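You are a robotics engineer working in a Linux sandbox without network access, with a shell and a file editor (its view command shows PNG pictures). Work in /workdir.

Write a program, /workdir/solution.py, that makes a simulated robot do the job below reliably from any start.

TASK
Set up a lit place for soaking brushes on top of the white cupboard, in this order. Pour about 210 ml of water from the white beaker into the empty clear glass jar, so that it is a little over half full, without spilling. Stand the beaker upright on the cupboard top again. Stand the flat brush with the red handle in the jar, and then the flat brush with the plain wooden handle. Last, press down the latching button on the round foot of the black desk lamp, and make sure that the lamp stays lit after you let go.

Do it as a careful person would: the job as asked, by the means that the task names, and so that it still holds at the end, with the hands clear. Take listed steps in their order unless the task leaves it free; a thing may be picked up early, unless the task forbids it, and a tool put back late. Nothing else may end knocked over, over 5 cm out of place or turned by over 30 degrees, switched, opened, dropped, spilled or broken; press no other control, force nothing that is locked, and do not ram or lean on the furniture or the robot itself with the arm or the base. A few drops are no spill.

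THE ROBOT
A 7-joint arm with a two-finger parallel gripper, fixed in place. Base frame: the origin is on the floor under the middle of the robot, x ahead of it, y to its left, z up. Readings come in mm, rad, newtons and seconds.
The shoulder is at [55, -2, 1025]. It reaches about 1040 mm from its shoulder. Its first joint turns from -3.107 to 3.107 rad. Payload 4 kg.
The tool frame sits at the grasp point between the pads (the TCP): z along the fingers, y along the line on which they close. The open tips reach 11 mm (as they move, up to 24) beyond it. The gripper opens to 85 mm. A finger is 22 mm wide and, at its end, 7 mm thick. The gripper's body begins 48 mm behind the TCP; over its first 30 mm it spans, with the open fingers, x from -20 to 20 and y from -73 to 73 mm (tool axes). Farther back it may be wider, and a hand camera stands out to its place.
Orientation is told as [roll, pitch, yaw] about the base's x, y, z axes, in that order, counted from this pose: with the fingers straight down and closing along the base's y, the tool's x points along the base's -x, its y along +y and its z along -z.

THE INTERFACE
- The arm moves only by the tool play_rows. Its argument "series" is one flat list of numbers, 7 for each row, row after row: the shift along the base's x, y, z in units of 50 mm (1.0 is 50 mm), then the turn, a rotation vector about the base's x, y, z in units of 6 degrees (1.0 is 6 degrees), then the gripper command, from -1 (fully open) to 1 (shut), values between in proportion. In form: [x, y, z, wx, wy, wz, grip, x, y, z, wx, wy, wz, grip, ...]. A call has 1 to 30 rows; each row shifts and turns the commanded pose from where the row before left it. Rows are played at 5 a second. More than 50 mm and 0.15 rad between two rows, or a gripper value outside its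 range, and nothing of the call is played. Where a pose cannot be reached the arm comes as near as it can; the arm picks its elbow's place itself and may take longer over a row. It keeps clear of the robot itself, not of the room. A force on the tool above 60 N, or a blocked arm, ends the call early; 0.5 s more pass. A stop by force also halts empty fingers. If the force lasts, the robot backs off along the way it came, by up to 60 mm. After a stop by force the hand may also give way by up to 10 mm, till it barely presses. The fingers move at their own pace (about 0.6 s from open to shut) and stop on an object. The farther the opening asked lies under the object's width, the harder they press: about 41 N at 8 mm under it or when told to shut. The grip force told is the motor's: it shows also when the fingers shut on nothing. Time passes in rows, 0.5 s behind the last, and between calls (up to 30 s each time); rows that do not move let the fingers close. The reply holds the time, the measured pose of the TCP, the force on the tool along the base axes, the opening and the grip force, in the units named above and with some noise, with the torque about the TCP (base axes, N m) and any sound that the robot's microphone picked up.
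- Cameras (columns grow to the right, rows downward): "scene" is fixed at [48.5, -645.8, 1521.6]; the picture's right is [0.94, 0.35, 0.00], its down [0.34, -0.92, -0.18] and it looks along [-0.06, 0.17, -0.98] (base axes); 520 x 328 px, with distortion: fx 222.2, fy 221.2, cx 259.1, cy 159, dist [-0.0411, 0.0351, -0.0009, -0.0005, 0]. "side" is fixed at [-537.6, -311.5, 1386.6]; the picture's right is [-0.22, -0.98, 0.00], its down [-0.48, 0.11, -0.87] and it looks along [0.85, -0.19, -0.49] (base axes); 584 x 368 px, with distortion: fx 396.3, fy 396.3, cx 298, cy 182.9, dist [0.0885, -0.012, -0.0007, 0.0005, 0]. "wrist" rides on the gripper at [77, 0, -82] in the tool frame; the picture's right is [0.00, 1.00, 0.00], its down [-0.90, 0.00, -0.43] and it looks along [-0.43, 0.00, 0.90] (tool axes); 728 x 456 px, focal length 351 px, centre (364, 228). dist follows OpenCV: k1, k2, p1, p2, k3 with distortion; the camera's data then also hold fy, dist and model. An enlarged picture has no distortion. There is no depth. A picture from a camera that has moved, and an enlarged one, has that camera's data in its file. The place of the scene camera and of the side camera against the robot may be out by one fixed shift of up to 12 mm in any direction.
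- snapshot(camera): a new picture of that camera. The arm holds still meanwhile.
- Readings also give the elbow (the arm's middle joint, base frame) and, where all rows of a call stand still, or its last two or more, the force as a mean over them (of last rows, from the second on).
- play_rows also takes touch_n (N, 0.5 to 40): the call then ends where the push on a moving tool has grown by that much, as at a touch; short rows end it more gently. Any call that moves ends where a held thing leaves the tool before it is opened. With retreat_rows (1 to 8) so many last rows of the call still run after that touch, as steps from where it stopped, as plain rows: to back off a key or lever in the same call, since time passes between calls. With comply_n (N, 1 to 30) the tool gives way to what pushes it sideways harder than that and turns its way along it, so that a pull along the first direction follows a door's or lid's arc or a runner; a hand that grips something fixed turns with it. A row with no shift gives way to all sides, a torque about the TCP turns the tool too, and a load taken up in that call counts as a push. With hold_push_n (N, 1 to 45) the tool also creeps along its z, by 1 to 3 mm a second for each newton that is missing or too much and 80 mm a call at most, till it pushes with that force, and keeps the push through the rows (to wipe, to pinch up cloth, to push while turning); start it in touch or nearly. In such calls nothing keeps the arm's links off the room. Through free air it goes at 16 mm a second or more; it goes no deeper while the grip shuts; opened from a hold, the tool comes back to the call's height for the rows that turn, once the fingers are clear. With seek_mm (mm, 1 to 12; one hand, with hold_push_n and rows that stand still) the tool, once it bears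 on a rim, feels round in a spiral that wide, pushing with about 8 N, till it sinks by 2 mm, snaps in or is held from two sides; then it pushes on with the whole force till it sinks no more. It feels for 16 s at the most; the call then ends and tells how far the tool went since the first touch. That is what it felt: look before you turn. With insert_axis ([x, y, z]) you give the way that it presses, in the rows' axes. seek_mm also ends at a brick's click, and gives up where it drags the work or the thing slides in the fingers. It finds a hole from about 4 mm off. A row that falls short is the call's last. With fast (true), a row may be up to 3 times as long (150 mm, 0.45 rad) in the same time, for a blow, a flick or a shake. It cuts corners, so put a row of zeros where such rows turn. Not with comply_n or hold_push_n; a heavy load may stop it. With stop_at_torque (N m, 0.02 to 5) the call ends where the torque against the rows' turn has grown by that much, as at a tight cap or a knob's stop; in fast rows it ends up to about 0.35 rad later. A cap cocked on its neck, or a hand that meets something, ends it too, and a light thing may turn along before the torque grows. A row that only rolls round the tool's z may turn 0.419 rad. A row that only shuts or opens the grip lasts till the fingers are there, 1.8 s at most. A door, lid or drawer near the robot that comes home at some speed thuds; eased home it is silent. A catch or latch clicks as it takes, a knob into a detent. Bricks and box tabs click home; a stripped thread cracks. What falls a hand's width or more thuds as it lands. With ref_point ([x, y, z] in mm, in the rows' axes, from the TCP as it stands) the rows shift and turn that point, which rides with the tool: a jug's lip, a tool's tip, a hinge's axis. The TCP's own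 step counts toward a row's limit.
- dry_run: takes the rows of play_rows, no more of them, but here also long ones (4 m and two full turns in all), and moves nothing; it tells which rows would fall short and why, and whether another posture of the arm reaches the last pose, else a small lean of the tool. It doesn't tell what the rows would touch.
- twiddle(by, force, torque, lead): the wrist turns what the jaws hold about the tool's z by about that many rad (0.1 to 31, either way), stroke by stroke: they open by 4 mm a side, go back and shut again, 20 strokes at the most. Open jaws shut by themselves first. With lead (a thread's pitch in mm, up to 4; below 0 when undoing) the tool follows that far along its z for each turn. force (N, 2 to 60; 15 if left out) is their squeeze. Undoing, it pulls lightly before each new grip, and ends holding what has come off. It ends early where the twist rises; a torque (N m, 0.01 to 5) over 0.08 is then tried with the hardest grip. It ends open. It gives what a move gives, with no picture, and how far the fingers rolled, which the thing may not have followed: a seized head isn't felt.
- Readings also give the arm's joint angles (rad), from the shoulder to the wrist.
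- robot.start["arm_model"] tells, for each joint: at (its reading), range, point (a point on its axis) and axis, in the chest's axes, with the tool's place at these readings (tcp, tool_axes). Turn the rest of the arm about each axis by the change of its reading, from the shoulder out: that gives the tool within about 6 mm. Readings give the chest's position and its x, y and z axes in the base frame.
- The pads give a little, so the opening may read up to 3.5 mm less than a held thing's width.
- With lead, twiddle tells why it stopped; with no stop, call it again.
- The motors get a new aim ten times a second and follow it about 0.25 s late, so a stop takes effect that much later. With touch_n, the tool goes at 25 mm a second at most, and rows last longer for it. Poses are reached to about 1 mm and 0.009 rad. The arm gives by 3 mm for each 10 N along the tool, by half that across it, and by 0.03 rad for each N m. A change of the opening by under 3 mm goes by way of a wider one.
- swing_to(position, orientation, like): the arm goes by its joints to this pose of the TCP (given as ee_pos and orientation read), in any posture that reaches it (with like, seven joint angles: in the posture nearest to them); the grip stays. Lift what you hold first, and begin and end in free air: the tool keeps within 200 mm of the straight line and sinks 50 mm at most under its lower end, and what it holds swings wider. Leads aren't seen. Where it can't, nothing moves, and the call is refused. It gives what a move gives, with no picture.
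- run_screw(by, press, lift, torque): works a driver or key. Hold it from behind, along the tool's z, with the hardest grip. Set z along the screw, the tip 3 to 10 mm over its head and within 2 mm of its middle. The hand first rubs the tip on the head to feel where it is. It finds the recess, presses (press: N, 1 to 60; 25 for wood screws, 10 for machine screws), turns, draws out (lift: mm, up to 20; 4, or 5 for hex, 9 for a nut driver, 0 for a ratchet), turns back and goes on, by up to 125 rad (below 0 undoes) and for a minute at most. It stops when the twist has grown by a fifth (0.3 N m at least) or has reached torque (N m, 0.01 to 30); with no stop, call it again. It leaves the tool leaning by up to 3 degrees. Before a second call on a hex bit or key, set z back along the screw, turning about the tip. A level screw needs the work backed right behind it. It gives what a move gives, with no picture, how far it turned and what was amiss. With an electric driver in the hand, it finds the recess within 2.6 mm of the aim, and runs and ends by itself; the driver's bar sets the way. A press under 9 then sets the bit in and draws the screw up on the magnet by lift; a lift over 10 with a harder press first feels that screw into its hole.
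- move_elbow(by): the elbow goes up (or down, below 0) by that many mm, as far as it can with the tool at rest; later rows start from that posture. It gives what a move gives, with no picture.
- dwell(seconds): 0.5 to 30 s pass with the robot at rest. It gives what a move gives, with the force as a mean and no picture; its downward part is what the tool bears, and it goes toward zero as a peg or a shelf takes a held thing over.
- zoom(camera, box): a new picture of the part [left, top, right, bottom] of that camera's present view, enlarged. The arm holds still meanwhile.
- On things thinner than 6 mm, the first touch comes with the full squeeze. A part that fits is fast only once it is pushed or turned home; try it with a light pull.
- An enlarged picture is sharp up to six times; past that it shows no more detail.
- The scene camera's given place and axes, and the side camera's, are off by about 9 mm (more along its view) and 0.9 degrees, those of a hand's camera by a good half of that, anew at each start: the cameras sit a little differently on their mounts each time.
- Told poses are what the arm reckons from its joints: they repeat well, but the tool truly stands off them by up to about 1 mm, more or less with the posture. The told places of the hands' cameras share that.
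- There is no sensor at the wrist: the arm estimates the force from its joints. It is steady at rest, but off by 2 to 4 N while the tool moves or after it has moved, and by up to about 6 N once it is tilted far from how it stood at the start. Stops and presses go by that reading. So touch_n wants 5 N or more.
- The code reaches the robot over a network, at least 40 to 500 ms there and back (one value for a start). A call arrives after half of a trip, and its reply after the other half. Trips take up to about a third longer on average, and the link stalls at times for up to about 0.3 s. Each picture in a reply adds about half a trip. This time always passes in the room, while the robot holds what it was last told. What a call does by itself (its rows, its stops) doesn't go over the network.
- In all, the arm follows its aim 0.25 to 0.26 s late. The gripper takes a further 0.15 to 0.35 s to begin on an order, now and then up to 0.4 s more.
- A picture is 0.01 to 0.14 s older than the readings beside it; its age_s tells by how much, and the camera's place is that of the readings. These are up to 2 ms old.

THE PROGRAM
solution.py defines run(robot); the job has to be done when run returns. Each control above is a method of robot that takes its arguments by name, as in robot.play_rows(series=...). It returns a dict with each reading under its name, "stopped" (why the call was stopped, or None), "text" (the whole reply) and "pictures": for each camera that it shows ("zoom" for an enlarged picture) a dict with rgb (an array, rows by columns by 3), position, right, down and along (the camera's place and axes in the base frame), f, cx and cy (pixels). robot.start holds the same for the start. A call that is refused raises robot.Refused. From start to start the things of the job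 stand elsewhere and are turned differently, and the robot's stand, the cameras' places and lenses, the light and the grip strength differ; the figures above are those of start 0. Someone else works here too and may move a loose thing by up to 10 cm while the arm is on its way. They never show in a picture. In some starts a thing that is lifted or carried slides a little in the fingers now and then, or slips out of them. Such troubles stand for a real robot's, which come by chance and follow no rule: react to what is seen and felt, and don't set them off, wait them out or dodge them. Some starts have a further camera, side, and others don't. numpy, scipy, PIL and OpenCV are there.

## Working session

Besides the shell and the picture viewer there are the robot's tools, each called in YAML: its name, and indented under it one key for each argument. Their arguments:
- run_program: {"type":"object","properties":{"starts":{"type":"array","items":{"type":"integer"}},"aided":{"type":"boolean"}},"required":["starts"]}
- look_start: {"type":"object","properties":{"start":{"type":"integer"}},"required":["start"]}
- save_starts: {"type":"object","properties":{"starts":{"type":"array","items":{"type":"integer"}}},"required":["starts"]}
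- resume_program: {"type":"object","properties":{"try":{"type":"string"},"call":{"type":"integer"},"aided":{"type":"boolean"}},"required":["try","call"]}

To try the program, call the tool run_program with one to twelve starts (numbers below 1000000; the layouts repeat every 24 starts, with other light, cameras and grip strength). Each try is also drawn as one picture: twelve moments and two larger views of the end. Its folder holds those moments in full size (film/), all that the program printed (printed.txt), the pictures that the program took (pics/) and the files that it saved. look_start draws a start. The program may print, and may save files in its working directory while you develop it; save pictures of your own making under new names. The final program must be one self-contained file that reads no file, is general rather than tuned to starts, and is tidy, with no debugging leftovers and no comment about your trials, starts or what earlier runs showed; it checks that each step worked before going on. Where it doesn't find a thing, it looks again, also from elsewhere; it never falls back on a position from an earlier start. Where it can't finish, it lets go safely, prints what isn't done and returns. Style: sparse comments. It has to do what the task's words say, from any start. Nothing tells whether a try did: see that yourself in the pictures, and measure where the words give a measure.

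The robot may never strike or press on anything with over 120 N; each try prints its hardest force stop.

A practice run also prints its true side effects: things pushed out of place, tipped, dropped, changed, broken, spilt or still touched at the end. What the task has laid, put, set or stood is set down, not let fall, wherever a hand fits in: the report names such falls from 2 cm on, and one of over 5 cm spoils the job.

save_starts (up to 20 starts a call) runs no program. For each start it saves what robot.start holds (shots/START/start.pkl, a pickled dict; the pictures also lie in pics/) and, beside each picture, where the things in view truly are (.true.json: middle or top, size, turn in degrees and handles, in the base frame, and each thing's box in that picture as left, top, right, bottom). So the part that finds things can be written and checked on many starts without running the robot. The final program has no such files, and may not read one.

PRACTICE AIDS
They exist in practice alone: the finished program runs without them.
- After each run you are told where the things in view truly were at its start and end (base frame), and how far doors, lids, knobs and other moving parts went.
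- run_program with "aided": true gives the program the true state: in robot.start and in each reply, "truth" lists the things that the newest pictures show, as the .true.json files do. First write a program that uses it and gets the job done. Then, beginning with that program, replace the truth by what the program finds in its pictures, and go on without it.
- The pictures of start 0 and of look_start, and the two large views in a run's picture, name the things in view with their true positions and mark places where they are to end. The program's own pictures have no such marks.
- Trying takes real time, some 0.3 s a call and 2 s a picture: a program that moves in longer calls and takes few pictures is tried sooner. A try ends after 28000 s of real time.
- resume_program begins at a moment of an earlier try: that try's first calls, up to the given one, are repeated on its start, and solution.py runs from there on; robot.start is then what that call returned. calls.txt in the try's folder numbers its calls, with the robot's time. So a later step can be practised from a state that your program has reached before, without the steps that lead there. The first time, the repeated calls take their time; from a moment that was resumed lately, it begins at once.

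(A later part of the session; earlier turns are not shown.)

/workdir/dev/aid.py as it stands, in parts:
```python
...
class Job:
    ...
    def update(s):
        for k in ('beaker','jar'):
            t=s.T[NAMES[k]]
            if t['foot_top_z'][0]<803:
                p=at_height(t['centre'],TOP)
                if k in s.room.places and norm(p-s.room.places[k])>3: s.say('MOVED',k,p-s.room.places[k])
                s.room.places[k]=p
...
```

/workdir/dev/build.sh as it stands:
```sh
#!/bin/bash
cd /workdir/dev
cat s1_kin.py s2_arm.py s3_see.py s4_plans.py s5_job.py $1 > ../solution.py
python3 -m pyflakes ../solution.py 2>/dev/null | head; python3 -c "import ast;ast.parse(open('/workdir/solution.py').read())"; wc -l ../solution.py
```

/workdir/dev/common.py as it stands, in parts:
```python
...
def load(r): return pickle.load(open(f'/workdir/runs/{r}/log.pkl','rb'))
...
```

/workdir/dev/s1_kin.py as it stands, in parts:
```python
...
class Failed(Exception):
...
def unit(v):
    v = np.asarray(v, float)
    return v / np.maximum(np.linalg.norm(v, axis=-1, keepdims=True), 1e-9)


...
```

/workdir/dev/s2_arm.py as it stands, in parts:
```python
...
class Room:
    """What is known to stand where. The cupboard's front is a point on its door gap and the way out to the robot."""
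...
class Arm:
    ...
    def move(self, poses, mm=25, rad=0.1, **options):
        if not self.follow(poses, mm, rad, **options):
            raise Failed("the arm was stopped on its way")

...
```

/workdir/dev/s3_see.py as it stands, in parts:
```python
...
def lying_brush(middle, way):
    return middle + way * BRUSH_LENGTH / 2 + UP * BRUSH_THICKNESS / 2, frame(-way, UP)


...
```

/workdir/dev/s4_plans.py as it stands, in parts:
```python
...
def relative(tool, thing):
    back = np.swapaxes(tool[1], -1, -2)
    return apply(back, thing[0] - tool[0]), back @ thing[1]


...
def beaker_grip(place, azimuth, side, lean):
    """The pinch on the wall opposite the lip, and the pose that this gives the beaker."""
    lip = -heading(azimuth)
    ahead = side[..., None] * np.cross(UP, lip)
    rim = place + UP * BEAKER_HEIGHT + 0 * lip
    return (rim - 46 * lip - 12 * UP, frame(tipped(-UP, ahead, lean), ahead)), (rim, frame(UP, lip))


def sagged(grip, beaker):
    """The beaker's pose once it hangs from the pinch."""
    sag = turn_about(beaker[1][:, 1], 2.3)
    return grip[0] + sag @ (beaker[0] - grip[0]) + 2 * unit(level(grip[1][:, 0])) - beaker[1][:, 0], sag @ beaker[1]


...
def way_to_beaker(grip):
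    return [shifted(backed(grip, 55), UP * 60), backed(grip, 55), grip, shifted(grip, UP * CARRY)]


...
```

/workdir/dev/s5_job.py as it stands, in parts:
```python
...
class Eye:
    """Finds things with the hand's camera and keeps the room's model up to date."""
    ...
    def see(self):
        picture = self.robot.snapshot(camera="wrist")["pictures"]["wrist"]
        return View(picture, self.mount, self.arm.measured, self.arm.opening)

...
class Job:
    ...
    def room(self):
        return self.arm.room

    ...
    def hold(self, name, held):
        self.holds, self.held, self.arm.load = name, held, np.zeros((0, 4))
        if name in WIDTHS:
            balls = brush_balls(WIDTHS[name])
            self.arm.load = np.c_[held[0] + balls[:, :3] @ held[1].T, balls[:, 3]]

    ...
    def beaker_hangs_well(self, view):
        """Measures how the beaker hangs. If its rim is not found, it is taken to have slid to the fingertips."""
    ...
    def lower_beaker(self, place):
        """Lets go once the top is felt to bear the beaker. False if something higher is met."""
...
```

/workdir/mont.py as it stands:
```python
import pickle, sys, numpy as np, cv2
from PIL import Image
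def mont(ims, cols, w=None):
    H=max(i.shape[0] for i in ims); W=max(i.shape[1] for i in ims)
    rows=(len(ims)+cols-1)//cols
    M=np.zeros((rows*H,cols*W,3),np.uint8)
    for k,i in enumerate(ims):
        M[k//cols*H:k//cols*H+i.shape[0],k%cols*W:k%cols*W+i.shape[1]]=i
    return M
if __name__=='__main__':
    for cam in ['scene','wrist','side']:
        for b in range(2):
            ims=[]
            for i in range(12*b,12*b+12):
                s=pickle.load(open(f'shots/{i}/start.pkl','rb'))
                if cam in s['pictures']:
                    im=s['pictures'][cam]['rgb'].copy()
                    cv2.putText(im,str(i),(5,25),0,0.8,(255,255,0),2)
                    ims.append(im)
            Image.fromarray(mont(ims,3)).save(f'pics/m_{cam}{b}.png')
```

```bash
cd /workdir/dev; cat s3_see.py
```

```text
# ---------------------------------------------------------------- seeing

def ramp(values, low, high):
    return np.clip((values - low) / (high - low), 0, 1)


def seen_mean(values, weights=1.0, least=0.0):
    """The mean along the last axis, where hidden values (nan) count as nought only if over 1 - least are hidden."""
    weights = np.broadcast_to(weights, values.shape)
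    seen = np.where(np.isnan(values), 0, weights).sum(-1)
    return np.nansum(values * weights, -1) / np.maximum(seen, least * weights.sum(-1) + 1e-9)


def finger_outlines(opening):
    half, tip = opening / 2, finger_reach(opening)
    pad = [(half, tip - 1), (half + 10, tip - 1), (half + 17, tip - 40), (half, tip - 40)]
    link = [(half, tip - 42), (half + 18, tip - 42), (0.5 * half + 48, -54), (0.3 * half + 55, -70), (8, -70)]
    return [np.array([(x, side * y, z) for x in (-depth, depth) for y, z in outline])
            for outline, depth in ((pad, 11), (link, 18)) for side in (-1, 1)]


class View:
    """A picture and its camera. mount, the camera's shift and turn from its told place, may be refined later."""

    def __init__(self, picture, mount=np.zeros(6), tool=None, opening=None):
        self.picture, self.mount, self.f = picture, mount, picture["f"]
        self.told = np.array(picture["position"]), np.stack([picture[k] for k in ("right", "down", "along")], 1)
        rgb = cv2.GaussianBlur(picture["rgb"].astype(np.float32), (0, 0), 0.6) + 4
        light, hues = np.log(rgb.mean(2)), np.log(rgb[..., :2] / rgb[..., 1:])
        pale = (light > np.median(light)) & (np.abs(hues).max(2) < 0.2)
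        if pale.mean() > 0.01:
            hues -= np.median(hues[pale], 0)
        self.light = light - np.percentile(light, 85)
        self.red, self.yellow = hues[..., 0], hues[..., 1]
        self.grey = 1 - ramp(np.abs(hues).sum(2), 0.22, 0.4)
        self.colours = {"red": ramp(self.red - self.yellow, 0.15, 0.8),
                        "wood": (ramp(self.yellow, 0.07, 0.36) * ramp(self.red, -0.05, 0.1)
                                 * ramp(self.red - self.yellow, 0.5, 0.25))}
        if opening is not None:
            self.hide(finger_outlines(opening), tool)

    def hide(self, solids, pose):
        """Blanks what lies behind convex solids, given by their corners in the axes of a pose."""
        hidden = np.zeros(self.light.shape, np.uint8)
        for corners in solids:
            cv2.fillConvexPoly(hidden, cv2.convexHull(self.pixels(pose[0] + corners @ pose[1].T).astype(np.int32)), 1)
        for layer in (self.light, self.red, self.grey, *self.colours.values()):
            layer[cv2.dilate(hidden, np.ones((7, 7))) > 0] = np.nan

    def pose(self, mount=None):
        mount = self.mount if mount is None else mount
        return self.told[0] + self.told[1] @ mount[:3], self.told[1] @ turn(mount[3:])

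    def pixel_size(self, point):
        return norm(point - self.told[0]) / self.f

    def pixels(self, points):
        position, axes = self.pose()
        local = (points - position) @ axes
        x, y = (local[..., k] / np.maximum(local[..., 2], 1.0) for k in (0, 1))
        if "dist" in self.picture:
            (k1, k2, p1, p2, k3), r = self.picture["dist"], x * x + y * y
            gain = np.where(r < 2.2, 1 + k1 * r + k2 * r ** 2 + k3 * r ** 3, 9)
            x, y = x * gain + 2 * p1 * x * y + p2 * (r + 2 * x * x), y * gain + p1 * (r + 2 * y * y) + 2 * p2 * x * y
        return np.stack([self.picture["cx"] + self.f * x, self.picture["cy"] + self.picture.get("fy", self.f) * y], -1)

    def on_plane(self, pixels, point, normal=UP, mount=None):
        position, axes = self.pose(mount)
        rays = np.c_[(pixels - [self.picture["cx"], self.picture["cy"]]) / self.f, np.ones(len(pixels))] @ axes.T
        return position + rays * ((point - position) @ normal / (rays @ normal))[:, None]

    def aim(self):
        return self.on_plane(np.array([[self.picture["cx"], self.picture["cy"]]]), UP * TOP)[0]

    def sample(self, layers, points):
        rows, columns = np.moveaxis(self.pixels(points)[..., ::-1], -1, 0) - 0.5
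        return [ndimage.map_coordinates(layer, [rows, columns], order=1, cval=np.nan) for layer in layers]


def find_front(views, shoulder):
    """The gap between the top and the doors: a thin dark line in white, with the floor on its outer side."""
    points = []
    for view in views:
        light = np.nan_to_num(view.light, nan=-3)
        around = ndimage.grey_closing(light, 5)
        line = (around - light > 0.07) & (around > -0.55) & (ndimage.minimum_filter(np.nan_to_num(view.grey), 3) > 0.5)
        pixels = np.argwhere(line)[:, ::-1] + 0.5
        found = view.on_plane(pixels, UP * TOP)
        points.append(found[(norm(found - view.told[0]) < 900) & ((found - view.told[0]) @ view.told[1][:, 2] > 0)])
    points, lines = np.vstack(points), []
    for out in heading(np.arange(0, 360, 0.5)):
        votes = ndimage.uniform_filter1d(np.histogram((shoulder - points) @ out, np.arange(100, 600, 2))[0] * 1.0, 2)
        lines.append((votes.max(), 100 + 2 * votes.argmax(), out))
    best = (240.0, None)
    for _, offset, out in sorted(lines, key=lambda line: -line[0])[:60]:
        middle = at_height(shoulder, TOP) - out * offset
        for width in (4, 2.5, 2):
            near = points[np.abs((points - middle) @ out) < width]
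            if len(near) < 30:
                break
            middle = near.mean(0)
            way = np.linalg.svd(near - middle, full_matrices=False)[2][0]
            out = np.cross(UP, way) * np.sign(np.cross(UP, way) @ out)
        else:
            covered, ends = np.histogram((near - middle) @ way, np.arange(-900, 900, 5))
            along = ends[:-1][ndimage.binary_opening(covered > 0, np.ones(12))]
            spots = middle + way * along[:, None, None] + out * np.array([-25, -60, -200, 40, 70, 130, 200])[:, None]
            white = np.concatenate([grey * ramp(light, -0.9, -0.6) for grey, light in
                                    (view.sample((view.grey, view.light), spots) for view in views)])
            inner = seen_mean(white[:, :3].ravel())
            outer = max(seen_mean(1 - white[:, k:].ravel(), least=0.1) for k in (3, 5))
            mark = 5 * len(along) * ramp(inner, 0.4, 0.8) * ramp(outer, 0.3, 0.7)
            if mark > best[0]:
                best = mark, (middle, out)
    return best[1]


class Ring(NamedTuple):
    """A round feature: a dark "band", or a "step" from dark inside to white outside."""
    kind: str
    radius: float
    height: float
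    spread: float
    contrast: float
    least_share: float = 0.5
    darkest: float = -9.0

    def widened(self, pixel_size):
        return self._replace(spread=max(self.spread, pixel_size * (2.0 if self.kind == "band" else 1.0)))

    def strength(self, at):
        """at(r) gives the lightness and the greyness r mm outside the feature."""
        (inner, _), (outer, grey) = at(-self.spread), at(self.spread)
        if self.kind == "band":
            return (np.minimum(inner, outer) - at(0)[0]) / self.contrast
        return (outer - inner) * grey * (at(-4 * self.spread)[0] > self.darkest) / self.contrast

    def strength_along(self, view, centre, ways, radius):
        return self.strength(lambda by: view.sample((view.light, view.grey), centre + ways * (radius + by)))


RINGS = {"jar": Ring("band", 37.4, JAR_HEIGHT, 2.6, 0.45, least_share=0.38),
         "foot": Ring("step", FOOT_RADIUS - 1, 12, 5.0, 0.9),
         "beaker": Ring("step", BEAKER_IN, BEAKER_HEIGHT, 1.1, 0.12, least_share=0.62, darkest=-1.35)}


def search_ring(view, ring, middle, axes, spans):
    """The best place and radius for a ring within a level rectangle, and the share of the ring that shows there."""
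    middle = at_height(middle, TOP + ring.height)
    height = max(view.told[0][2] - middle[2], 105)
    ring, sizes = ring.widened(1.15 * height / view.f), 2 if view.mount.any() else np.clip(900 // height, 2, 5)
    radii = ring.radius * (1 + np.arange(-sizes, sizes + 1) / 40)
    cell = ring.spread / (1.25 if ring.spread < 2 else 2.5)
    pad = int(radii[-1] / cell) + 2
    a, b = (np.arange(-int(span / cell) - pad, int(span / cell) + pad + 1) * cell for span in spans)
    layers = view.sample((view.light, view.grey), middle + a[:, None, None] * axes[0] + b[None, :, None] * axes[1])
    total, count = np.zeros((2, len(radii), len(a) - 2 * pad, len(b) - 2 * pad), np.float32)
    for way in heading(np.arange(0, 360, 7.5))[:, :2] / cell:
        strength = ring.strength(
            lambda by: [np.roll(layer, -np.round(way * by).astype(int), (0, 1)) for layer in layers])
        seen, strength = np.isfinite(strength), np.nan_to_num(np.clip(strength, -0.3, 1))
        for k, (i, j) in enumerate(np.round(pad + way * radii[:, None]).astype(int)):
            window = np.s_[i:i + total.shape[1], j:j + total.shape[2]]
            total[k] += strength[window]
            count[k] += seen[window]
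    share = total / np.maximum(count, 32)
    k, i, j = np.unravel_index(share.argmax(), share.shape)
    return middle + a[i + pad] * axes[0] + b[j + pad] * axes[1], radii[k], share.max()


def ring_edges(view, ring, centre, ways, reach):
    """The pixels at which the ring's edge shows within reach of where it is expected, one for each way out at most."""
    ring, radii = ring.widened(0.9 * view.pixel_size(centre)), ring.radius + np.linspace(-reach, reach, 41)
    strength = np.nan_to_num(ring.strength_along(view, centre, ways[:, None], radii[:, None]))
    peak, where = strength.max(1, keepdims=True), strength.argmax(1)[:, None]
    weight = np.maximum(strength - 0.6 * peak, 0) * (np.abs(radii - radii[where]) < 1.5 * ring.spread)
    good = (peak[:, 0] > 0.5) & (np.abs(where[:, 0] - 20) < 19)
    return view.pixels(centre + ways[good] * (weight[good] @ radii / weight[good].sum(1))[:, None])


def circle_through(points):
    flat = points[:, :2] - points[0, :2]
    x, y, c = np.linalg.lstsq(np.c_[2 * flat, np.ones(len(flat))], (flat ** 2).sum(1), rcond=None)[0]
    return points[0] + [x, y, 0], np.sqrt(c + x * x + y * y)


def trace_ring(view, ring, centre, radius):
    """The edge pixels of a level ring that has been found roughly, or None."""
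    size, ways, rough = view.pixel_size(centre), heading(np.arange(0, 360, 4)), radius
    for reach in (2.2, 1.6):
        pixels = ring_edges(view, ring._replace(radius=radius), centre, ways, max(reach * size, reach, ring.spread))
        for width in (2.5, 1.5, 0.9):
            if len(pixels) < 36:
                return None
            points = view.on_plane(pixels, centre)
            centre, radius = circle_through(points)
            pixels = pixels[np.abs(norm(points - centre) - radius) < width * max(size, 0.6, ring.spread / 4)]
    return pixels if len(pixels) >= 36 and abs(radius / rough - 1) < 0.05 else None


def ring_shows(view, ring, place):
    """Whether the ring is where it is expected, judged by as little of it as is in view."""
    centre, radii = at_height(place, TOP + ring.height), ring.radius + np.linspace(-2, 2, 9)[:, None]
    ways = heading(np.arange(0, 360, 3))[:, None]
    strength = ring.widened(view.pixel_size(centre)).strength_along(view, centre, ways, radii)
    strength = strength[np.isfinite(strength).all(1)]
    return len(strength) >= 4 and (strength.max(1) > 0.5).mean() > 0.8


def ring_place(view, ring, pixels, mount=None):
    centre, radius = circle_through(view.on_plane(pixels, UP * (TOP + ring.height), mount=mount))
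    return at_height(centre, TOP), radius - ring.radius


def fit_mount(series):
    """The camera's offset with which the sightings (view, ring, pixels) of each series agree best."""
    def errors(x):
        found = [x[:3] / [4, 4, 7], x[3:6] / 0.007, x[6:] / 0.3]
        for sightings, oversize in zip(series, x[6:]):
            places, radii = (np.array(v) for v in zip(*(ring_place(*sighting, x[:6]) for sighting in sightings)))
            doubt = np.array([view.pixel_size(places[0]) * (90 / len(pixels)) ** 2 for view, _, pixels in sightings])
            weight = 1 / np.hypot(0.5, 0.4 * doubt)
            found += [((places - weight ** 2 @ places / (weight ** 2).sum()) * weight[:, None])[:, :2].ravel(),
                      (radii - oversize) / np.hypot(0.1, 0.2 * doubt)]
        return np.concatenate(found)

    return least_squares(errors, np.zeros(6 + len(series)), loss="soft_l1", f_scale=2.0, x_scale="jac").x[:6]


def beaker_radius(height):
    return BEAKER_IN - BEAKER_TAPER * (BEAKER_HEIGHT - height)


def water_ml(name, height):
    if name == "jar":
        return np.pi * JAR_IN ** 2 * (height - JAR_FLOOR) / 1000
    return np.pi * beaker_radius((height + BEAKER_FLOOR) / 2) ** 2 * (height - BEAKER_FLOOR) / 1000


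def water_level(view, name, place):
    """The height of the water's bluish edge on the inner wall, as seen through the mouth, or None."""
    rim = RINGS[name].height
    heights = np.arange(8, rim - 2, 0.25)
    radii = (beaker_radius(heights) if name == "beaker" else np.full(len(heights), JAR_IN)) - 0.4
    wall = place + UP * heights[:, None, None] + heading(np.arange(0, 360, 4)) * radii[:, None, None]
    camera = view.pose()[0]
    mouth = wall + (camera - wall) * ((TOP + rim - wall[..., 2]) / (camera[2] - wall[..., 2]))[..., None]
    red = np.where(norm(level(mouth - place)) < radii[-1] - 2, view.sample([view.red], wall)[0], np.nan)
    step = red[16:] - red[:-16]
    rise = seen_mean(np.clip(step, -0.02, 0.06), least=0.2) + 0.1 * seen_mean(np.clip(step, -0.15, 0.15), least=0.2)
    best = rise.argmax()
    near = slice(max(best - 16, 0), best + 17)
    weight = np.maximum(rise[near] - 0.6 * rise[best], 0)
    return weight @ heights[8:-8][near] / weight.sum() if rise[best] > 0.018 else None


def climb(score, x, steps):
    """The best point near x and its mark, by ever finer grids; score takes a batch of points."""
    tries = np.stack(grid(*[(-1, -0.5, 0, 0.5, 1) if len(x) < 4 else (-1, 0, 1)] * len(x)), 1) * steps
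    for k in range(7):
        marks = score(x + tries * 0.6 ** k)
        x = x + tries[marks.argmax()] * 0.6 ** k
    return x, marks.max()


def summit(score, x, steps, starts, rough=None):
    """Climbs from the most promising of many points, which are marked in small batches to spare memory."""
    marks = np.concatenate([(rough or score)(part) for part in np.array_split(x, len(x) // 400 + 1)])
    return max((climb(score, x[k], steps) for k in np.argsort(-marks)[:starts]), key=lambda fit: fit[1])


def beaker_in_hand(view, tool, held):
    """The pose in the tool's axes at which the two sharp edges of the held beaker's rim show best, or None."""
    rim, axes = carried(tool, held)
    pinch, ways = rim - axes @ [46, 0, 8], heading(np.arange(-140, 141, 4))
    radii = np.add.outer([BEAKER_IN + 0.2, BEAKER_OUT + 0.4], [-1.5, -0.5, 0.5, 1.5])

    def posed(x):
        R = turn_about(axes[:, 0], x[..., 3])
        return pinch + x[..., :3] @ axes.T + R @ (rim - pinch), R @ axes

    def score(x, every=1):
        centres, R = posed(x)
        spokes = (ways[::every] @ R.swapaxes(1, 2))[:, None, :, None]
        light = view.sample([view.light], centres[:, None, None, None] + spokes * radii[:, None, :, None])[0]
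        sharpness = ramp(np.abs(light @ [1, -3, 3, -1]), 0, 0.24)
        return seen_mean(sharpness, least=0.5).mean(1) - 0.03 * np.log1p(((x / [1, 2.5, 2.5, 3]) ** 2).sum(1))

    x = np.stack(grid((-1, 0, 1), np.arange(-6, 7), np.arange(-12, 4), np.arange(-18, 19, 1.5)), 1)
    x, mark = summit(score, x, [0.5, 0.5, 0.5, 0.8], 8, lambda x: score(x, 2))
    return relative(tool, posed(x)) if mark > 0.55 else None


def brush_contrasts(view, name, tips, axes, lowest=68):
    """For a batch of brushes, how the colour drops across the handle's sides, end and neck, and the bristles' root."""
    z = np.r_[BRUSH_LENGTH, 60, 29, np.linspace(lowest, 194, 14)]
    radius = np.interp(z, (60, 125, BRUSH_LENGTH), (4.9, 5.9, 3.3))[:, None]
    middle, axes = tips[:, None] + axes[:, None] * z[:, None], axes[:, None]
    ray = unit(middle - view.pose()[0])
    side = unit(np.cross(axes, ray))
    ahead, near, edge = np.cross(ray, side), np.cross(axes, side) * radius, side * radius

    def drop(colour, points, ways):
        gaps = ways[:, :, None] * np.array([0.8, 1.8, 3.2])[:, None]
        inside, outside = view.sample([view.colours[colour]], points[:, :, None] + np.stack([-gaps, gaps]))[0]
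        return (inside - outside).reshape(len(tips), -1)

    def across(colour, k, sense, rise, half):
        points = (middle + rise * near)[:, k, None] + side[:, k, None] * [[-half], [half]]
        return drop(colour, points, sense * ahead[:, k, None])

    sides = np.hstack([drop(name, (middle + sense * edge)[:, 3:], sense * side[:, 3:]) for sense in (-1, 1)])
    return (sides, across(name, 0, 1, np.sign(dot(axes, ray))[..., None], 0.8), across(name, 1, -1, 1.05, 1.0),
            across("wood", 2, 1, 1.05, 5.0))


def weighed(parts, weights, hidden=0.25):
    return sum(weight * np.nan_to_num(part, nan=hidden).mean(1) for part, weight in zip(parts, weights))


def lying_brush(middle, way):
    return middle + way * BRUSH_LENGTH / 2 + UP * BRUSH_THICKNESS / 2, frame(-way, UP)


def brush_middle(brush):
    return brush[0] + brush[1][:, 2] * BRUSH_LENGTH / 2


def lying_contrasts(view, name, x):
    tips, R = lying_brush(np.c_[x[:, :2], np.full(len(x), TOP)], heading(x[:, 2]))
    return brush_contrasts(view, name, tips, R[..., 2])


def fit_lying(view, name, middle, way, shifts):
    """The best pose of a lying brush along a line, its mark, and how well its sides, end, neck and root show."""
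    def score(x):
        return weighed(lying_contrasts(view, name, x), (0.46, 0.18, 0.18, 0.18))

    x = np.c_[(middle + way * shifts[:, None])[:, :2], np.full(len(shifts), np.degrees(np.arctan2(way[1], way[0])))]
    x, mark = summit(score, x, [2.0, 2.0, 1.5], 1)
    shown = [seen_mean(part[0], least=0.4) for part in lying_contrasts(view, name, x[None])]
    return lying_brush(at_height(x, TOP), heading(x[2])), mark, shown


def search_brush(view, name, middle, axes, spans):
    """The best pose for a lying brush within a level rectangle, its mark, and whether the way it points is plain."""
    a, b = (np.arange(-span, span, 1.5) for span in spans)
    spots = at_height(middle, TOP + BRUSH_THICKNESS / 2) + a[:, None, None] * axes[0] + b[None, :, None] * axes[1]
    coloured = view.sample([view.colours[name]], spots)[0] > 0.45
    parts, count = ndimage.label(coloured & ~ndimage.maximum_filter(ndimage.minimum_filter(coloured, 14), 20))
    best = None, 0.0, False
    for k in np.argsort(-np.bincount(parts.ravel(), minlength=count + 1)[1:])[:8]:
        points = spots[parts == k + 1]
        centre = points.mean(0)
        way = np.linalg.svd(points - centre, full_matrices=False)[2][0]
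        if len(points) < 50 or np.ptp((points - centre) @ way) < 30:
            continue
        fits = [fit_lying(view, name, centre, sense * way, np.arange(-40, 100, 2.0)) for sense in (-1, 1)]
        (_, other, _), (pose, mark, (sides, end, neck, root)) = sorted(fits, key=lambda fit: fit[1])
        if mark > max(best[1], 0.33) and sides > 0.35:
            best = pose, mark, min(neck, max(root, end)) > 0.35 and mark > other + 0.04
    return best


def brush_in_hand(view, tool, name, held):
    """The held brush's pose in the tool's axes; it may have slid along the pads and turned between them."""
    tip, axes = carried(tool, held)
    pinch = tip + axes[:, 2] * (axes[:, 2] @ (tool[0] + tool[1][:, 2] * 17 - tip))
    shade = view.pixels(tool[0] + tool[1] @ [-11, 0, 14])[1]
    below = view.pose()[1][:, 1] * np.arange(6, 49, 6)[:, None]

    def posed(x):
        R = turn_about(tool[1][:, 1], x[:, 1]) @ axes
        return pinch + R[..., 2] * (x[:, :1] - norm(pinch - tip)) + x[:, 2:] @ tool[1].T[1:], R

    def score(x):
        tips, R = posed(x)
        sides, end, neck, root = brush_contrasts(view, name, tips, R[..., 2])
        # The shade between the pads would pass for the handle's neck.
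        lit = view.pixels(tips + R[..., 2] * 60)[:, 1:] > shade
        beyond = view.sample([view.colours[name]], tips[:, None] + below)[0]
        return (weighed((sides, end, neck * lit, root * lit, beyond), (0.35, 0.25, 0.25, 0.15, -0.15), 0)
                - 0.02 * np.log1p(((x / [3, 3, 1, 3]) ** 2).sum(1)))

    x = np.stack(grid(np.arange(-30, 31, 2.0), np.arange(-40, 41, 1.0), [0], np.arange(-25, 6, 3)), 1)
    x, mark = summit(score, x, [1.5, 1.0, 1.0, 2.0], 16)
    return relative(tool, [v[0] for v in posed(x[None])]), mark


def search_standing(views, name, jar):
    """The ends of the brush that stands in the jar, and its mark."""
    def line(x):
        tips = jar + np.c_[x[:, :2], np.full(len(x), JAR_FLOOR)]
        return tips, unit(jar + np.c_[x[:, 2:], np.full(len(x), JAR_HEIGHT)] - tips)

    def score(x):
        outside = np.maximum(np.maximum(norm(x[:, :2]), norm(x[:, 2:])) - (JAR_IN - 2), 0)
        marks = [weighed(brush_contrasts(view, name, *line(x), 115)[:2], (0.75, 0.25), 0.15) for view in views]
        return np.mean(marks, 0) - 0.03 * outside

    def thin_parts(view):
        colour = np.nan_to_num(view.colours[name])
        thin = colour - ndimage.grey_opening(colour, int(24 / view.pixel_size(jar + UP * 150)))
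        return ndimage.gaussian_filter(thin, 5)

    def rough(x):
        tips, axes = line(x)
        points = tips[:, None] + axes[:, None] * np.r_[np.linspace(115, 192, 8), 215, 230][:, None]
        return sum(np.nan_to_num(view.sample([layer], points)[0]) @ np.r_[np.ones(8), -1, -1]
                   for view, layer in zip(views, layers))

    layers = [thin_parts(view) for view in views]
    disc = np.stack(grid(*[np.arange(-32, 33, 4.0)] * 2), 1)
    disc = disc[norm(disc) < JAR_IN - 2]
    x = np.hstack([disc[index] for index in grid(np.flatnonzero((disc % 8 == 0).all(1)), np.arange(len(disc)))])
    x, mark = summit(score, x, [4, 4, 2.5, 2.5], 12, rough)
    tips, axes = line(x[None])
    return (tips[0], tips[0] + axes[0] * BRUSH_LENGTH), mark


def search_button(view, foot):
    """The top of the button, as the roundest small outline on the lamp's foot, and how far it outdoes the next best."""
    steps = np.arange(-84, 84.1, 0.4)
    offsets = np.stack(np.meshgrid(steps, steps, [BUTTON_HEIGHT], indexing="ij"), -1)[:, :, 0]
    flat = view.sample([view.light], foot + offsets)[0]
    slope = np.dot(np.stack(np.gradient(ndimage.gaussian_filter(flat, 1.0)), -1), [1, 1j])
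    grain, slope = 2.5 * np.nanmedian(np.abs(slope)) + 1e-3, np.nan_to_num(slope)
    reach = np.dot(offsets[180:241, 180:241, :2], [1, 1j])
    ring = np.exp(-((np.abs(reach) - BUTTON_RADIUS) / 0.7) ** 2 - 2j * np.angle(reach))
    roundness = fftconvolve(slope ** 2 / (np.abs(slope) ** 2 + grain ** 2), ring, "same").real / np.abs(ring).sum()
    roundness[np.abs(norm(level(offsets)) - 52) > 22] = 0
    best = offsets[np.unravel_index(roundness.argmax(), roundness.shape)]
    return foot + best, roundness.max() - roundness[norm(offsets - best) > 2.5 * BUTTON_RADIUS].max()


def brightening(before, after):
    """By how much the lamp's warm light has grown between two views from the same place."""
    return np.log(after.picture["rgb"][..., 0].mean() / before.picture["rgb"][..., 0].mean())
```

```bash
cd /workdir/runs/039_start188; ls; head -60 calls.txt | cut -c1-150; cat printed.txt | tail -20; cat /workdir/dev/trace.py
```

```text
calls.txt
film
film.png
log.pkl
out.txt
pics
printed.txt
solution.py
1 4.3 s swing_to
2 4.4 s snapshot
3 6.2 s swing_to
4 6.3 s snapshot
5 8.3 s swing_to
6 8.4 s snapshot
7 14.3 s swing_to
8 15.8 s swing_to
9 15.9 s snapshot
10 19.9 s swing_to
11 22.3 s swing_to
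12 22.4 s snapshot
13 25.6 s swing_to
14 25.7 s snapshot
15 29.5 s swing_to
16 29.7 s snapshot
17 34.0 s swing_to
18 34.2 s snapshot
19 37.5 s swing_to
20 37.6 s snapshot
21 39.6 s play_rows
22 43.7 s swing_to
23 45.1 s play_rows
24 45.2 s snapshot
25 48.2 s play_rows
26 49.9 s play_rows
27 51.5 s play_rows
28 51.6 s snapshot
29 54.2 s play_rows
30 56.6 s play_rows
31 56.8 s snapshot
32 61.5 s play_rows
33 63.5 s play_rows
34 63.7 s snapshot
35 68.8 s play_rows
36 70.4 s dwell
37 76.4 s play_rows
38 78.0 s dwell
39 79.4 s play_rows
Pouring was interrupted: the arm was stopped on its way.
Stopped: the arm was stopped on its way. Not done: pouring the water and standing the beaker down; standing the red brush in the jar; standing the wooden brush in the jar; switching the lamp on; checking that the brushes still stand.
The beaker has slipped out of the fingers.


# ---- development trace
import pickle as _pickle, time as _time, traceback as _tb
np.set_printoptions(precision=2, suppress=True, linewidth=220)
_out, _log, _state = open('out.txt', 'w'), [], {'T': {}, 'stack': [], 'clock': 0, 'calls': 0}
def _fmt(v):
    if isinstance(v, View): return 'V%d' % [e[1] is v.picture for e in _log].index(True) if any(e[1] is v.picture for e in _log) else 'V'
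    if isinstance(v, np.ndarray): return 'R' if v.shape == (3, 3) else str(v.round(2)) if v.size < 10 else f'<{v.shape}>'
    if isinstance(v, (float, np.floating)): return '%.2f' % v
    if isinstance(v, Ring): return v.kind + str(int(v.radius))
    if isinstance(v, (list, tuple)): return '(' + ','.join(_fmt(x) for x in v[:5]) + ')'
    if isinstance(v, (str, int, bool, np.integer, np.bool_, type(None))): return str(v)
    return '.'
def _say(*a): print('%5.0f' % _state['clock'], ' ' * len(_state['stack']) + ' '.join(map(str, a)), file=_out, flush=True)
def _wrap(f, name, brief):
    def g(*a, **k):
        args = ' '.join(x for x in (_fmt(v) for v in a) if x != '.')
        if not brief: _say('>', name, args[:90]); _state['stack'].append(name)
        t = _time.process_time()
        try: r = f(*a, **k)
        except Exception as e:
            _say('!', name, repr(e)); raise
        finally:
            if not brief: _state['stack'].pop()
        t = _time.process_time() - t
        if brief or r is not None: _say('=', name, args[:22] if brief else '', '->', _fmt(r), '%.1fs' % t if t > 1 else '')
        return r
    return g
for _n in 'find_front search_ring ring_place_ ring_shows fit_mount water_level search_brush brush_in_hand beaker_in_hand search_standing search_button brightening plan_beaker plan_pour plan_brush plan_relay plan_drag plan_button'.split():
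    if _n in globals(): globals()[_n] = _wrap(globals()[_n], _n, True)
for _c, _ns in ((Eye, 'sweep find survey water_in standing find_button find_cupboard'), (Job, 'recover fill_jar take_beaker pour set_beaker_down stand_brush fetch drag pick lay insert press_button check_jar put_brush_back')):
    for _n in _ns.split():
        if hasattr(_c, _n): setattr(_c, _n, _wrap(getattr(_c, _n), _n, False))
_NAMES = {'beaker': 'white beaker', 'jar': 'water jar', 'red': 'red flat brush', 'wood': 'wooden paste brush'}
_spot = Eye.spot
def _spot2(s, name, views, anywhere=False):
    ok = _spot(s, name, views, anywhere); t = _state['T'].get(_NAMES.get(name))
    _say('spot', name, ok, _fmt(s.middle(name)), 'err ' + _fmt((s.middle(name) - t['centre'])[:2].round(1)) if ok and t else '')
    return ok
Eye.spot = _spot2
class _Robot:
    def __init__(s, r):
        s.r, s.start, s.Refused = r, r.start, r.Refused; s.note(r.start)
    def note(s, rep):
        for t in rep.get('truth', []):
            k = t['name'] + ('_top' if 'top' in t else ''); old = _state['T'].get(k)
            if old and k in _NAMES.values() and norm(np.subtract(t['centre'], old['centre'])) > 6: _say('TRUTH', k, old['centre'], '->', t['centre'], t.get('yaw'), t.get('tilt'))
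            _state['T'][k] = t
    def __getattr__(s, n):
        def f(**k):
            _state['calls'] += 1
            try: rep = getattr(s.r, n)(**k)
            except s.Refused as e: _say('REFUSED', n, e); raise
            _state['clock'] = rep.get('clock', _state['clock'])
            if n in ('snapshot', 'zoom'):
                s.note(rep); j = _state['job']
                _log.append(('/'.join(_state['stack'][-2:]), list(rep['pictures'].values())[0], dict(_state['T']), j.arm.measured, j.arm.opening, j.held, j.eye.mount.copy()))
                _say('pic', len(_log) - 1, 'call', _state['calls'])
            elif rep['stopped'] or 'heard' in rep['text'] or 'touch_n' in k or (n == 'play_rows' and len(k['series']) == 7):
                _say(n, 'call', _state['calls'], 'at', np.array(rep['ee_pos']), 'F', rep['contact_force'], 'op', rep['opening'], rep['stopped'] or '', *[l for l in rep['text'].splitlines() if 'heard' in l])
            return rep
        return f
_init = Job.__init__
def _init2(s, robot): _state['job'] = s; _init(s, robot)
Job.__init__ = _init2
_run = run
def run(robot):
    try: _run(_Robot(robot))
    except Exception: print(_tb.format_exc()[-900:]); _say(_tb.format_exc())
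    _pickle.dump(_log, open('log.pkl', 'wb'))
```

run_program:
  starts: [188,128,138]
  aided: true

```text
start 188: the program ran to its end; ended at 333 s after 165 calls; force stops 0; side effects: none; picture: runs/040_start188/film.png
truly, at the start (base frame, mm): white beaker middle [171.0, -317.0, 860.0], turned 155.0 degrees; water jar middle [439.0, -396.0, 847.0], turned -65.0 degrees; supply cupboard top top [458.0, -175.0, 800.0], turned -135.0 degrees; red flat brush middle [460.0, -83.0, 805.0], turned -61.0 degrees; water jar top [439.0, -396.0, 805.0], turned -65.0 degrees; wooden paste brush middle [583.0, -230.0, 805.0], turned 88.0 degrees; desk lamp switch middle [644.0, -74.0, 822.0], slid to -0.0 (shut 0.0, open 2.0)
truly, at the end (base frame, mm): white beaker middle [171.0, -317.0, 860.0], turned 153.0 degrees; water jar middle [439.0, -396.0, 847.0], turned -65.0 degrees; supply cupboard top top [458.0, -175.0, 800.0], turned -135.0 degrees; red flat brush middle [457.0, -381.0, 886.0], turned -141.0 degrees; water jar top [439.0, -396.0, 805.0], turned -65.0 degrees; wooden paste brush middle [469.0, -406.0, 904.0], turned 164.0 degrees; desk lamp switch middle [644.0, -74.0, 822.0], slid to -0.0 (shut 0.0, open 2.0); paint rag middle [325.0, -218.0, 801.0], its own corners [[179.0, -220.0, 801.0], [316.0, -358.0, 801.0], [457.0, -221.0, 802.0], [321.0, -83.0, 802.0]], 100% lying open
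truly, parts that move: desk lamp switch slides from 0 (shut) to 2 (open) mm: -0 at the start, -0 to 1.6 on the way, -0 at the end; right supply cupboard door turns from 0 (shut) to 108 (open) degrees: 0 at the start, 0 to 0 on the way, 0 at the end; left supply cupboard door turns from 0 (shut) to 108 (open) degrees: 0 at the start, 0 to 0 on the way, 0 at the end
The jar holds about 211 ml.
Trying again: the red brush has been moved.
Both brushes stand in the water and the lamp is lit.

start 128: the program ran to its end; ended at 275 s after 132 calls; force stops 0; side effects: none; picture: runs/040_start128/film.png
truly, at the start (base frame, mm): white beaker middle [62.0, -482.0, 860.0], turned 166.0 degrees; water jar middle [209.0, -627.0, 847.0], turned -168.0 degrees; supply cupboard top top [400.0, -498.0, 800.0], turned 180.0 degrees; red flat brush middle [466.0, -482.0, 805.0], turned -71.0 degrees; water jar top [209.0, -627.0, 805.0], turned -168.0 degrees; wooden paste brush middle [349.0, -590.0, 805.0], turned -80.0 degrees; desk lamp switch middle [603.0, -558.0, 822.0], slid to -0.0 (shut 0.0, open 2.0)
truly, at the end (base frame, mm): white beaker middle [60.0, -481.0, 860.0], turned 160.0 degrees; water jar middle [209.0, -627.0, 847.0], turned -168.0 degrees; supply cupboard top top [400.0, -498.0, 800.0], turned 180.0 degrees; red flat brush middle [232.0, -631.0, 886.0], turned 172.0 degrees; water jar top [209.0, -627.0, 805.0], turned -168.0 degrees; wooden paste brush middle [225.0, -599.0, 904.0], turned -121.0 degrees; desk lamp switch middle [603.0, -558.0, 822.0], slid to -0.0 (shut 0.0, open 2.0); paint rag middle [275.0, -434.0, 801.0], its own corners [[171.0, -332.0, 801.0], [170.0, -527.0, 801.0], [367.0, -530.0, 802.0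], [368.0, -335.0, 802.0]], 100% lying open
truly, parts that move: desk lamp switch slides from 0 (shut) to 2 (open) mm: -0 at the start, -0 to 1.5 on the way, -0 at the end; right supply cupboard door turns from 0 (shut) to 108 (open) degrees: 0 at the start, 0 to 0 on the way, 0 at the end; left supply cupboard door turns from 0 (shut) to 108 (open) degrees: 0 at the start, 0 to 0 on the way, 0 at the end
The jar holds about 209 ml.
Both brushes stand in the water and the lamp is lit.

start 138: the program ran to its end; ended at 293 s after 150 calls; force stops 0; side effects: none; picture: runs/040_start138/film.png
truly, at the start (base frame, mm): white beaker middle [361.0, -517.0, 860.0], turned 139.0 degrees; water jar middle [444.0, -435.0, 847.0], turned 161.0 degrees; supply cupboard top top [529.0, -175.0, 800.0], turned -135.0 degrees; red flat brush middle [479.0, -51.0, 805.0], turned 115.0 degrees; wooden paste brush middle [600.0, -237.0, 805.0], turned 4.0 degrees; desk lamp switch middle [715.0, -74.0, 822.0], slid to -0.0 (shut 0.0, open 2.0); paint rag middle [396.0, -218.0, 801.0], its own corners [[250.0, -220.0, 801.0], [387.0, -358.0, 801.0], [528.0, -221.0, 801.0], [392.0, -83.0, 802.0]], 100% lying open
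truly, at the end (base frame, mm): white beaker middle [361.0, -519.0, 860.0], turned 138.0 degrees; water jar middle [444.0, -435.0, 847.0], turned 161.0 degrees; supply cupboard top top [529.0, -175.0, 800.0], turned -135.0 degrees; red flat brush middle [424.0, -448.0, 886.0], turned 35.0 degrees; wooden paste brush middle [452.0, -465.0, 904.0], turned 105.0 degrees; desk lamp switch middle [715.0, -74.0, 822.0], slid to -0.0 (shut 0.0, open 2.0); paint rag middle [396.0, -218.0, 801.0], its own corners [[249.0, -220.0, 801.0], [387.0, -358.0, 801.0], [527.0, -221.0, 802.0], [392.0, -83.0, 802.0]], 100% lying open
truly, parts that move: desk lamp switch slides from 0 (shut) to 2 (open) mm: -0 at the start, -0 to 1.7 on the way, -0 at the end; left supply cupboard door turns from 0 (shut) to 108 (open) degrees: 0 at the start, 0 to 0 on the way, 0 at the end; right supply cupboard door turns from 0 (shut) to 108 (open) degrees: 0 at the start, 0 to 0 on the way, 0 at the end
The jar holds about 209 ml.
Trying again: the arm was stopped on its way.
The wooden brush has slipped out of the fingers.
Both brushes stand in the water and the lamp is lit.
```

```bash
cd /workdir/dev; cat x_slip.py | head -40; echo ------; grep -v -E "search_ring|= find |> find |pic " ../runs/039_start188/out.txt | cut -c1-170 | head -60; cat common.py
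```

```text
def run(robot):
    job = Job(robot); job.get_bearings(); arm, room = job.arm, job.room
    def truth():
        t = [x for x in robot.snapshot(camera="wrist")["truth"] if x["name"] == "white beaker"]
        return (np.array(t[0]["centre"], float), t[0].get("tilt")) if t else (np.full(3, np.nan), 0)
    home = room.places["beaker"].copy()
    for lean, depth in SCHEDULE:
        az, side = grid(np.arange(0, 360, 15), (-1, 1))
        def grips(az, side):
            g, b = beaker_grip(room.places["beaker"], az, side, lean + 0.0 * az)
            return shifted(g, UP * (12 - depth))
        keys = way_to_beaker(grips(az, side))
        inward = unit(level(room.places["foot"] + room.out * 90 - room.places["beaker"]))
        i, q, _ = arm.choose(keys, allowed(room.gap(keys, whole_hand(PINCH_OPENING), ("beaker",)), 5, 25, 1.5) + in_reach(arm, keys) + 30 * dot(heading(az), inward) * (1 if norm(room.places["beaker"] - home) < 40 else -1))
        arm.open_to(PINCH_OPENING); arm.travel(q)
        way = picked(keys, i); g = way[2]
        arm.move(way[:2], 20); arm.move([g], 12); arm.open_to(0)
        arm.move([shifted(g, UP * 25)], 8)
        c, tilt = truth(); rel = c - arm.measured[0]; op = arm.opening
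        ok = arm.follow([shifted(g, UP * 125)], 20) and arm.follow([shifted(g, UP * 125 + inward * 30), shifted(g, UP * 125)], 20)
        lost = not ok or arm.opening < 1
        if lost: arm.wait(2)
        c, t2 = truth(); now = c - arm.measured[0]
        if lost or norm(now - rel) > 1.8 or op > 7: print("grip", lean, depth, "op", op, arm.opening, "tilt", tilt, t2, "LOST" if lost else "", (now - rel).round(0) if norm(now - rel) > 1.8 else "")
        if lost:
            arm.open_to(PINCH_OPENING)
            if not abs(c[2] - 860) < 2: return
        else:
            arm.follow([shifted(g, UP * (10 + rel[2] - now[2]))], 20)
            arm.follow([shifted(g, -UP * 5)], 4, touch_n=8)
            arm.open_to(PINCH_OPENING); arm.move([backed(arm.pose, 80)], 20)
            c = truth()[0]
        room.places["beaker"] = at_height(c, TOP)
------
    0 > find_cupboard 
    0  = find_front (V) [  55.4    -2.78 1 -> ([ 248.78 -102.14  800.  ],[-0.71  0.7   0.  ]) 
    0 > survey 
    0  > sweep (jar,beaker)
    4   spot foot True [683.77 -74.59 812.  ] 
    6   spot foot True [678.75 -67.87 812.  ] 
    8   spot foot True [691.66 -65.26 812.  ] 
    8   spot jar True [ 441.43 -391.01  895.  ] 
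    8   spot beaker True [ 180.32 -311.86  920.  ] 
    8  = sweep  -> (V0,V1,V2) 3.5s
    8  = find_front (V0,V1,V2) [  55.4     -> ([297.66 -62.03 800.  ],[-0.7   0.71 -0.  ]) 
   16   spot jar True [ 440.9  -391.27  895.  ] 
   22   spot jar True [ 435.73 -394.14  895.  ] 
   26   spot beaker True [ 170.37 -312.67  920.  ] 
   30   spot beaker True [ 174.29 -316.93  920.  ] 
   30  = fit_mount (((V0,band37,<(89, 2)> -> [  5.39  -0.41 -13.79  -0.    -0.01   0.  ] 
   30  = find_front (V0,V1,V2) [  55.4     -> ([299.24 -51.63 800.  ],[-0.71  0.71  0.  ]) 
   30  spot foot True [695.83 -65.11 812.  ] 
   30  = search_brush V0 red [ 374.8  -239.0 -> (([ 507.98 -173.11  805.  ],R),0.79,True) 
   30  = search_brush V1 red [ 396.48 -217.4 -> (([ 507.89 -171.76  805.  ],R),0.80,True) 
   30  = search_brush V2 red [537.42 -76.6   -> (([ 508.62 -173.57  805.  ],R),0.70,True) 
   30  spot red True [460.04 -83.96 805.  ] 
   30  = search_brush V0 wood [ 374.8  -239. -> (([ 587.94 -130.27  805.  ],R),0.63,True) 
   30  = search_brush V1 wood [ 396.48 -217. -> (([ 588.84 -129.94  805.  ],R),0.51,True) 
   30  = search_brush V2 wood [537.42 -76.6  -> (([ 589.6  -131.48  805.  ],R),0.57,True) 
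   30  spot wood True [ 583.37 -230.17  805.  ] 
   30 > fill_jar 
   30  > water_in beaker
   34    spot beaker True [ 169.96 -317.43  920.  ] 
   34   = water_level V7 beaker [ 169.96 -31 -> 70.96 
   38    spot beaker True [ 170.53 -317.06  920.  ] 
   38   = water_level V8 beaker [ 170.53 -31 -> 70.09 
   38  = water_in  -> 363.28 
   38  > take_beaker 
   38   = plan_beaker  -> ((260,-1,35),[-1.88  0.19  0.    1.96 -0.66  1.18  2.03],-28.54) 
   40   play_rows call 21 at [ 163.1 -285.9 1061.3] F [-0.4, -0.1, 1.0] op 42.4 
   45   spot beaker True [ 169.65 -317.2   920.  ] 
   48   play_rows call 25 at [ 161.3 -362.3  908.4] F [0.9, 1.1, 3.4] op 42.4 
   50   play_rows call 26 at [ 162.2 -361.8  908.7] F [1.7, 1.0, 5.6] op 9.2 
   52   = beaker_in_hand V10 ([ 161.8 -362.   9 -> None 
   54  = take_beaker  -> -1 1.4s
   54  > pour -1 363.28 210.00
   54   = plan_pour ([  7.46 -45.44  -7.16 -> ([-2.83  2.83 95.  ],[0.64 0.77 0.  ]) 
   57   = beaker_in_hand V11 ([ 313.8 -349.5 10 -> None 
   57   spot jar True [ 438.46 -395.94  895.  ] 
   64   = beaker_in_hand V12 ([ 385.2 -450.8 10 -> ([ 13.89 -46.18  -7.21],R) 
   69   ! pour Failed('the arm was stopped on its way')
   69  > recover 
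   70   > set_beaker_down 
   76    play_rows call 37 at [ 309.6 -345.6 1005.4] F [0.8, 0.9, 1.3] op 0.0 stopped in row 21: the held thing left the tool; the commanded pose is now the measured one
   76    ! set_beaker_down Failed('the arm was stopped on its way')
   76   ! recover Failed('the arm was stopped on its way')
   76  ! fill_jar Failed('the arm was stopped on its way')
   76 > recover 
   79  play_rows call 39 at [ 309.6 -345.5 1005.3] F [0.9, 0.9, 1.2] op 41.6 
import pickle, sys, numpy as np, cv2
sys.path.insert(0,'/workdir')
from PIL import Image
from mont import mont
RUNS=['011_start3','011_start8','016_start96','016_start100','016_start102','016_start109','016_start112','016_start113']
def load(r): return pickle.load(open(f'/workdir/runs/{r}/log.pkl','rb'))
def proj(p,P):
    d=np.asarray(P,float)-p['position']; z=d@p['along']
    return np.stack([p['cx']+p['f']*(d@p['right'])/z,p['cy']+p['f']*(d@p['down'])/z],-1)
def crop(p,P,half,size=400):
    d=np.asarray(P,float)-p['position']; z=d@p['along']; u,v=proj(p,P); h=half*p['f']/z; k=size/2/h
    M=np.array([[k,0,size/2-k*u],[0,k,size/2-k*v]])
    return cv2.warpAffine(p['rgb'],M,(size,size),flags=cv2.INTER_CUBIC),M
def save(ims,cols,name='a'): Image.fromarray(mont(ims,cols)).save(f'/workdir/pics/{name}.png')
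def lib(*more):
    g={}
    exec(compile(''.join(open(f'/workdir/dev/{n}.py').read() for n in ('s1_kin','s2_arm','s3_see','s4_plans')+more),'lib','exec'),g); return g
np.set_printoptions(precision=2,suppress=True,linewidth=200)
def cupboard(T):
    c=T['supply cupboard top_top']; a=np.radians(c['yaw']-180.); U=np.array([np.cos(a),np.sin(a),0]); return np.array(c['top'],float),U,np.cross([0,0,1.],U)
```

save_starts:
  starts: [188]

```text
shots/188: start.pkl, pics/000_scene.true.json, pics/000_wrist.true.json, pics/000_side.true.json
```

```bash
cd /workdir/dev; cat > x_188.py <<'EOF'

# ---- resumed test of the reaction to a beaker that slid at the lift
_bearings, _take, _water = Job.get_bearings, Job.take_beaker, Eye.water_in
def _bear(self):
    log = _pickle.load(open('/workdir/runs/039_start188/log.pkl', 'rb'))
    st = _pickle.load(open('/workdir/shots/188/start.pkl', 'rb'))
    eye, arm = self.eye, self.arm
    eye.mount[:] = log[-1][6]
    eye.room = arm.room = Room(np.array([299.24, -51.63, 800.]), np.array([-0.707, 0.707, 0]), [np.array(p['position']) for k, p in st['pictures'].items() if k != 'wrist'])
    arm.room.places.update(foot=np.array([695.83, -65.11, 800.]), jar=np.array([438.5, -396., 800.]), beaker=np.array([169.65, -317.2, 800.]))
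    for n, tip, mid in (('red', [507.98, -173.11, 800.], [460.04, -83.96, 800.]), ('wood', [587.94, -130.27, 800.], [583.37, -230.17, 800.])):
        eye.lying[n] = lying_brush(np.array(mid), unit(np.subtract(tip, mid)))
    arm.grip = 1.0
def _water1(self, name):
    Eye.water_in = _water
    return 363.28
def _take1(self):
    Job.take_beaker = _take
    arm, eye = self.arm, self.eye
    options = [np.array(v) for v in (260, -1, 35)]
    grip, self.home = beaker_grip(self.room.places["beaker"], *options)
    lifted = way_to_beaker(grip)[3]
    self.hold("beaker", relative(grip, sagged(grip, self.home)))
    self.way = [lifted, grip]
    if not self.beaker_hangs_well(eye.see()):
        self.lower_beaker(self.home)
        raise Failed("the beaker has slid in the fingers")
    arm.move([lifted], 20)
    self.way = []
    return options[1]
Job.get_bearings, Job.take_beaker, Eye.water_in = _bear, _take1, _water1
_run2 = run
def run(robot):
    st = _pickle.load(open('/workdir/shots/188/start.pkl', 'rb'))
    print([k for k in robot.start])
    for k in ('arm_model',):
        if k not in robot.start: robot.start[k] = st[k]
    _run2(robot)
EOF
./build.sh "trace.py x_188.py"
```

```text
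1967 ../solution.py
```

resume_program:
  try: "039_start188"
  call: 27
  aided: true

```text
start 188: the program ran to its end; ended at 385 s after 173 calls; force stops 0; side effects: none; picture: runs/042_start188/film.png
truly, at the start (base frame, mm): white beaker middle [171.0, -317.0, 860.0], turned 155.0 degrees; water jar middle [439.0, -396.0, 847.0], turned -65.0 degrees; supply cupboard top top [458.0, -175.0, 800.0], turned -135.0 degrees; red flat brush middle [460.0, -83.0, 805.0], turned -61.0 degrees; water jar top [439.0, -396.0, 805.0], turned -65.0 degrees; wooden paste brush middle [583.0, -230.0, 805.0], turned 88.0 degrees; desk lamp switch middle [644.0, -74.0, 822.0], slid to -0.0 (shut 0.0, open 2.0)
truly, at the end (base frame, mm): white beaker middle [180.0, -323.0, 860.0], turned 136.0 degrees; water jar middle [439.0, -396.0, 847.0], turned -65.0 degrees; supply cupboard top top [458.0, -175.0, 800.0], turned -135.0 degrees; red flat brush middle [420.0, -411.0, 886.0], turned 37.0 degrees; water jar top [439.0, -396.0, 805.0], turned -65.0 degrees; wooden paste brush middle [446.0, -427.0, 904.0], turned 109.0 degrees; desk lamp switch middle [644.0, -74.0, 822.0], slid to -0.0 (shut 0.0, open 2.0); paint rag middle [325.0, -218.0, 801.0], its own corners [[179.0, -220.0, 801.0], [316.0, -358.0, 801.0], [457.0, -221.0, 802.0], [321.0, -83.0, 802.0]], 100% lying open
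truly, parts that move: desk lamp switch slides from 0 (shut) to 2 (open) mm: -0 at the start, -0 to 1.7 on the way, -0 at the end; right supply cupboard door turns from 0 (shut) to 108 (open) degrees: 0 at the start, 0 to 0 on the way, 0 at the end; left supply cupboard door turns from 0 (shut) to 108 (open) degrees: 0 at the start, 0 to 0 on the way, 0 at the end
['stopped', 'text', 'clock', 'ee_pos', 'orientation', 'contact_force', 'ft_torque', 'opening', 'gripper_force', 'joint angles', 'elbow', "joints allow a turn about the tool's z of", 'chest position', 'chest axes', 'truth', 'pictures', 'arm_model']
Pouring was interrupted: the beaker has slid in the fingers.
The jar holds about 212 ml.
Trying again: the arm was stopped on its way.
The red brush has slipped out of the fingers.
Both brushes stand in the water and the lamp is lit.
```

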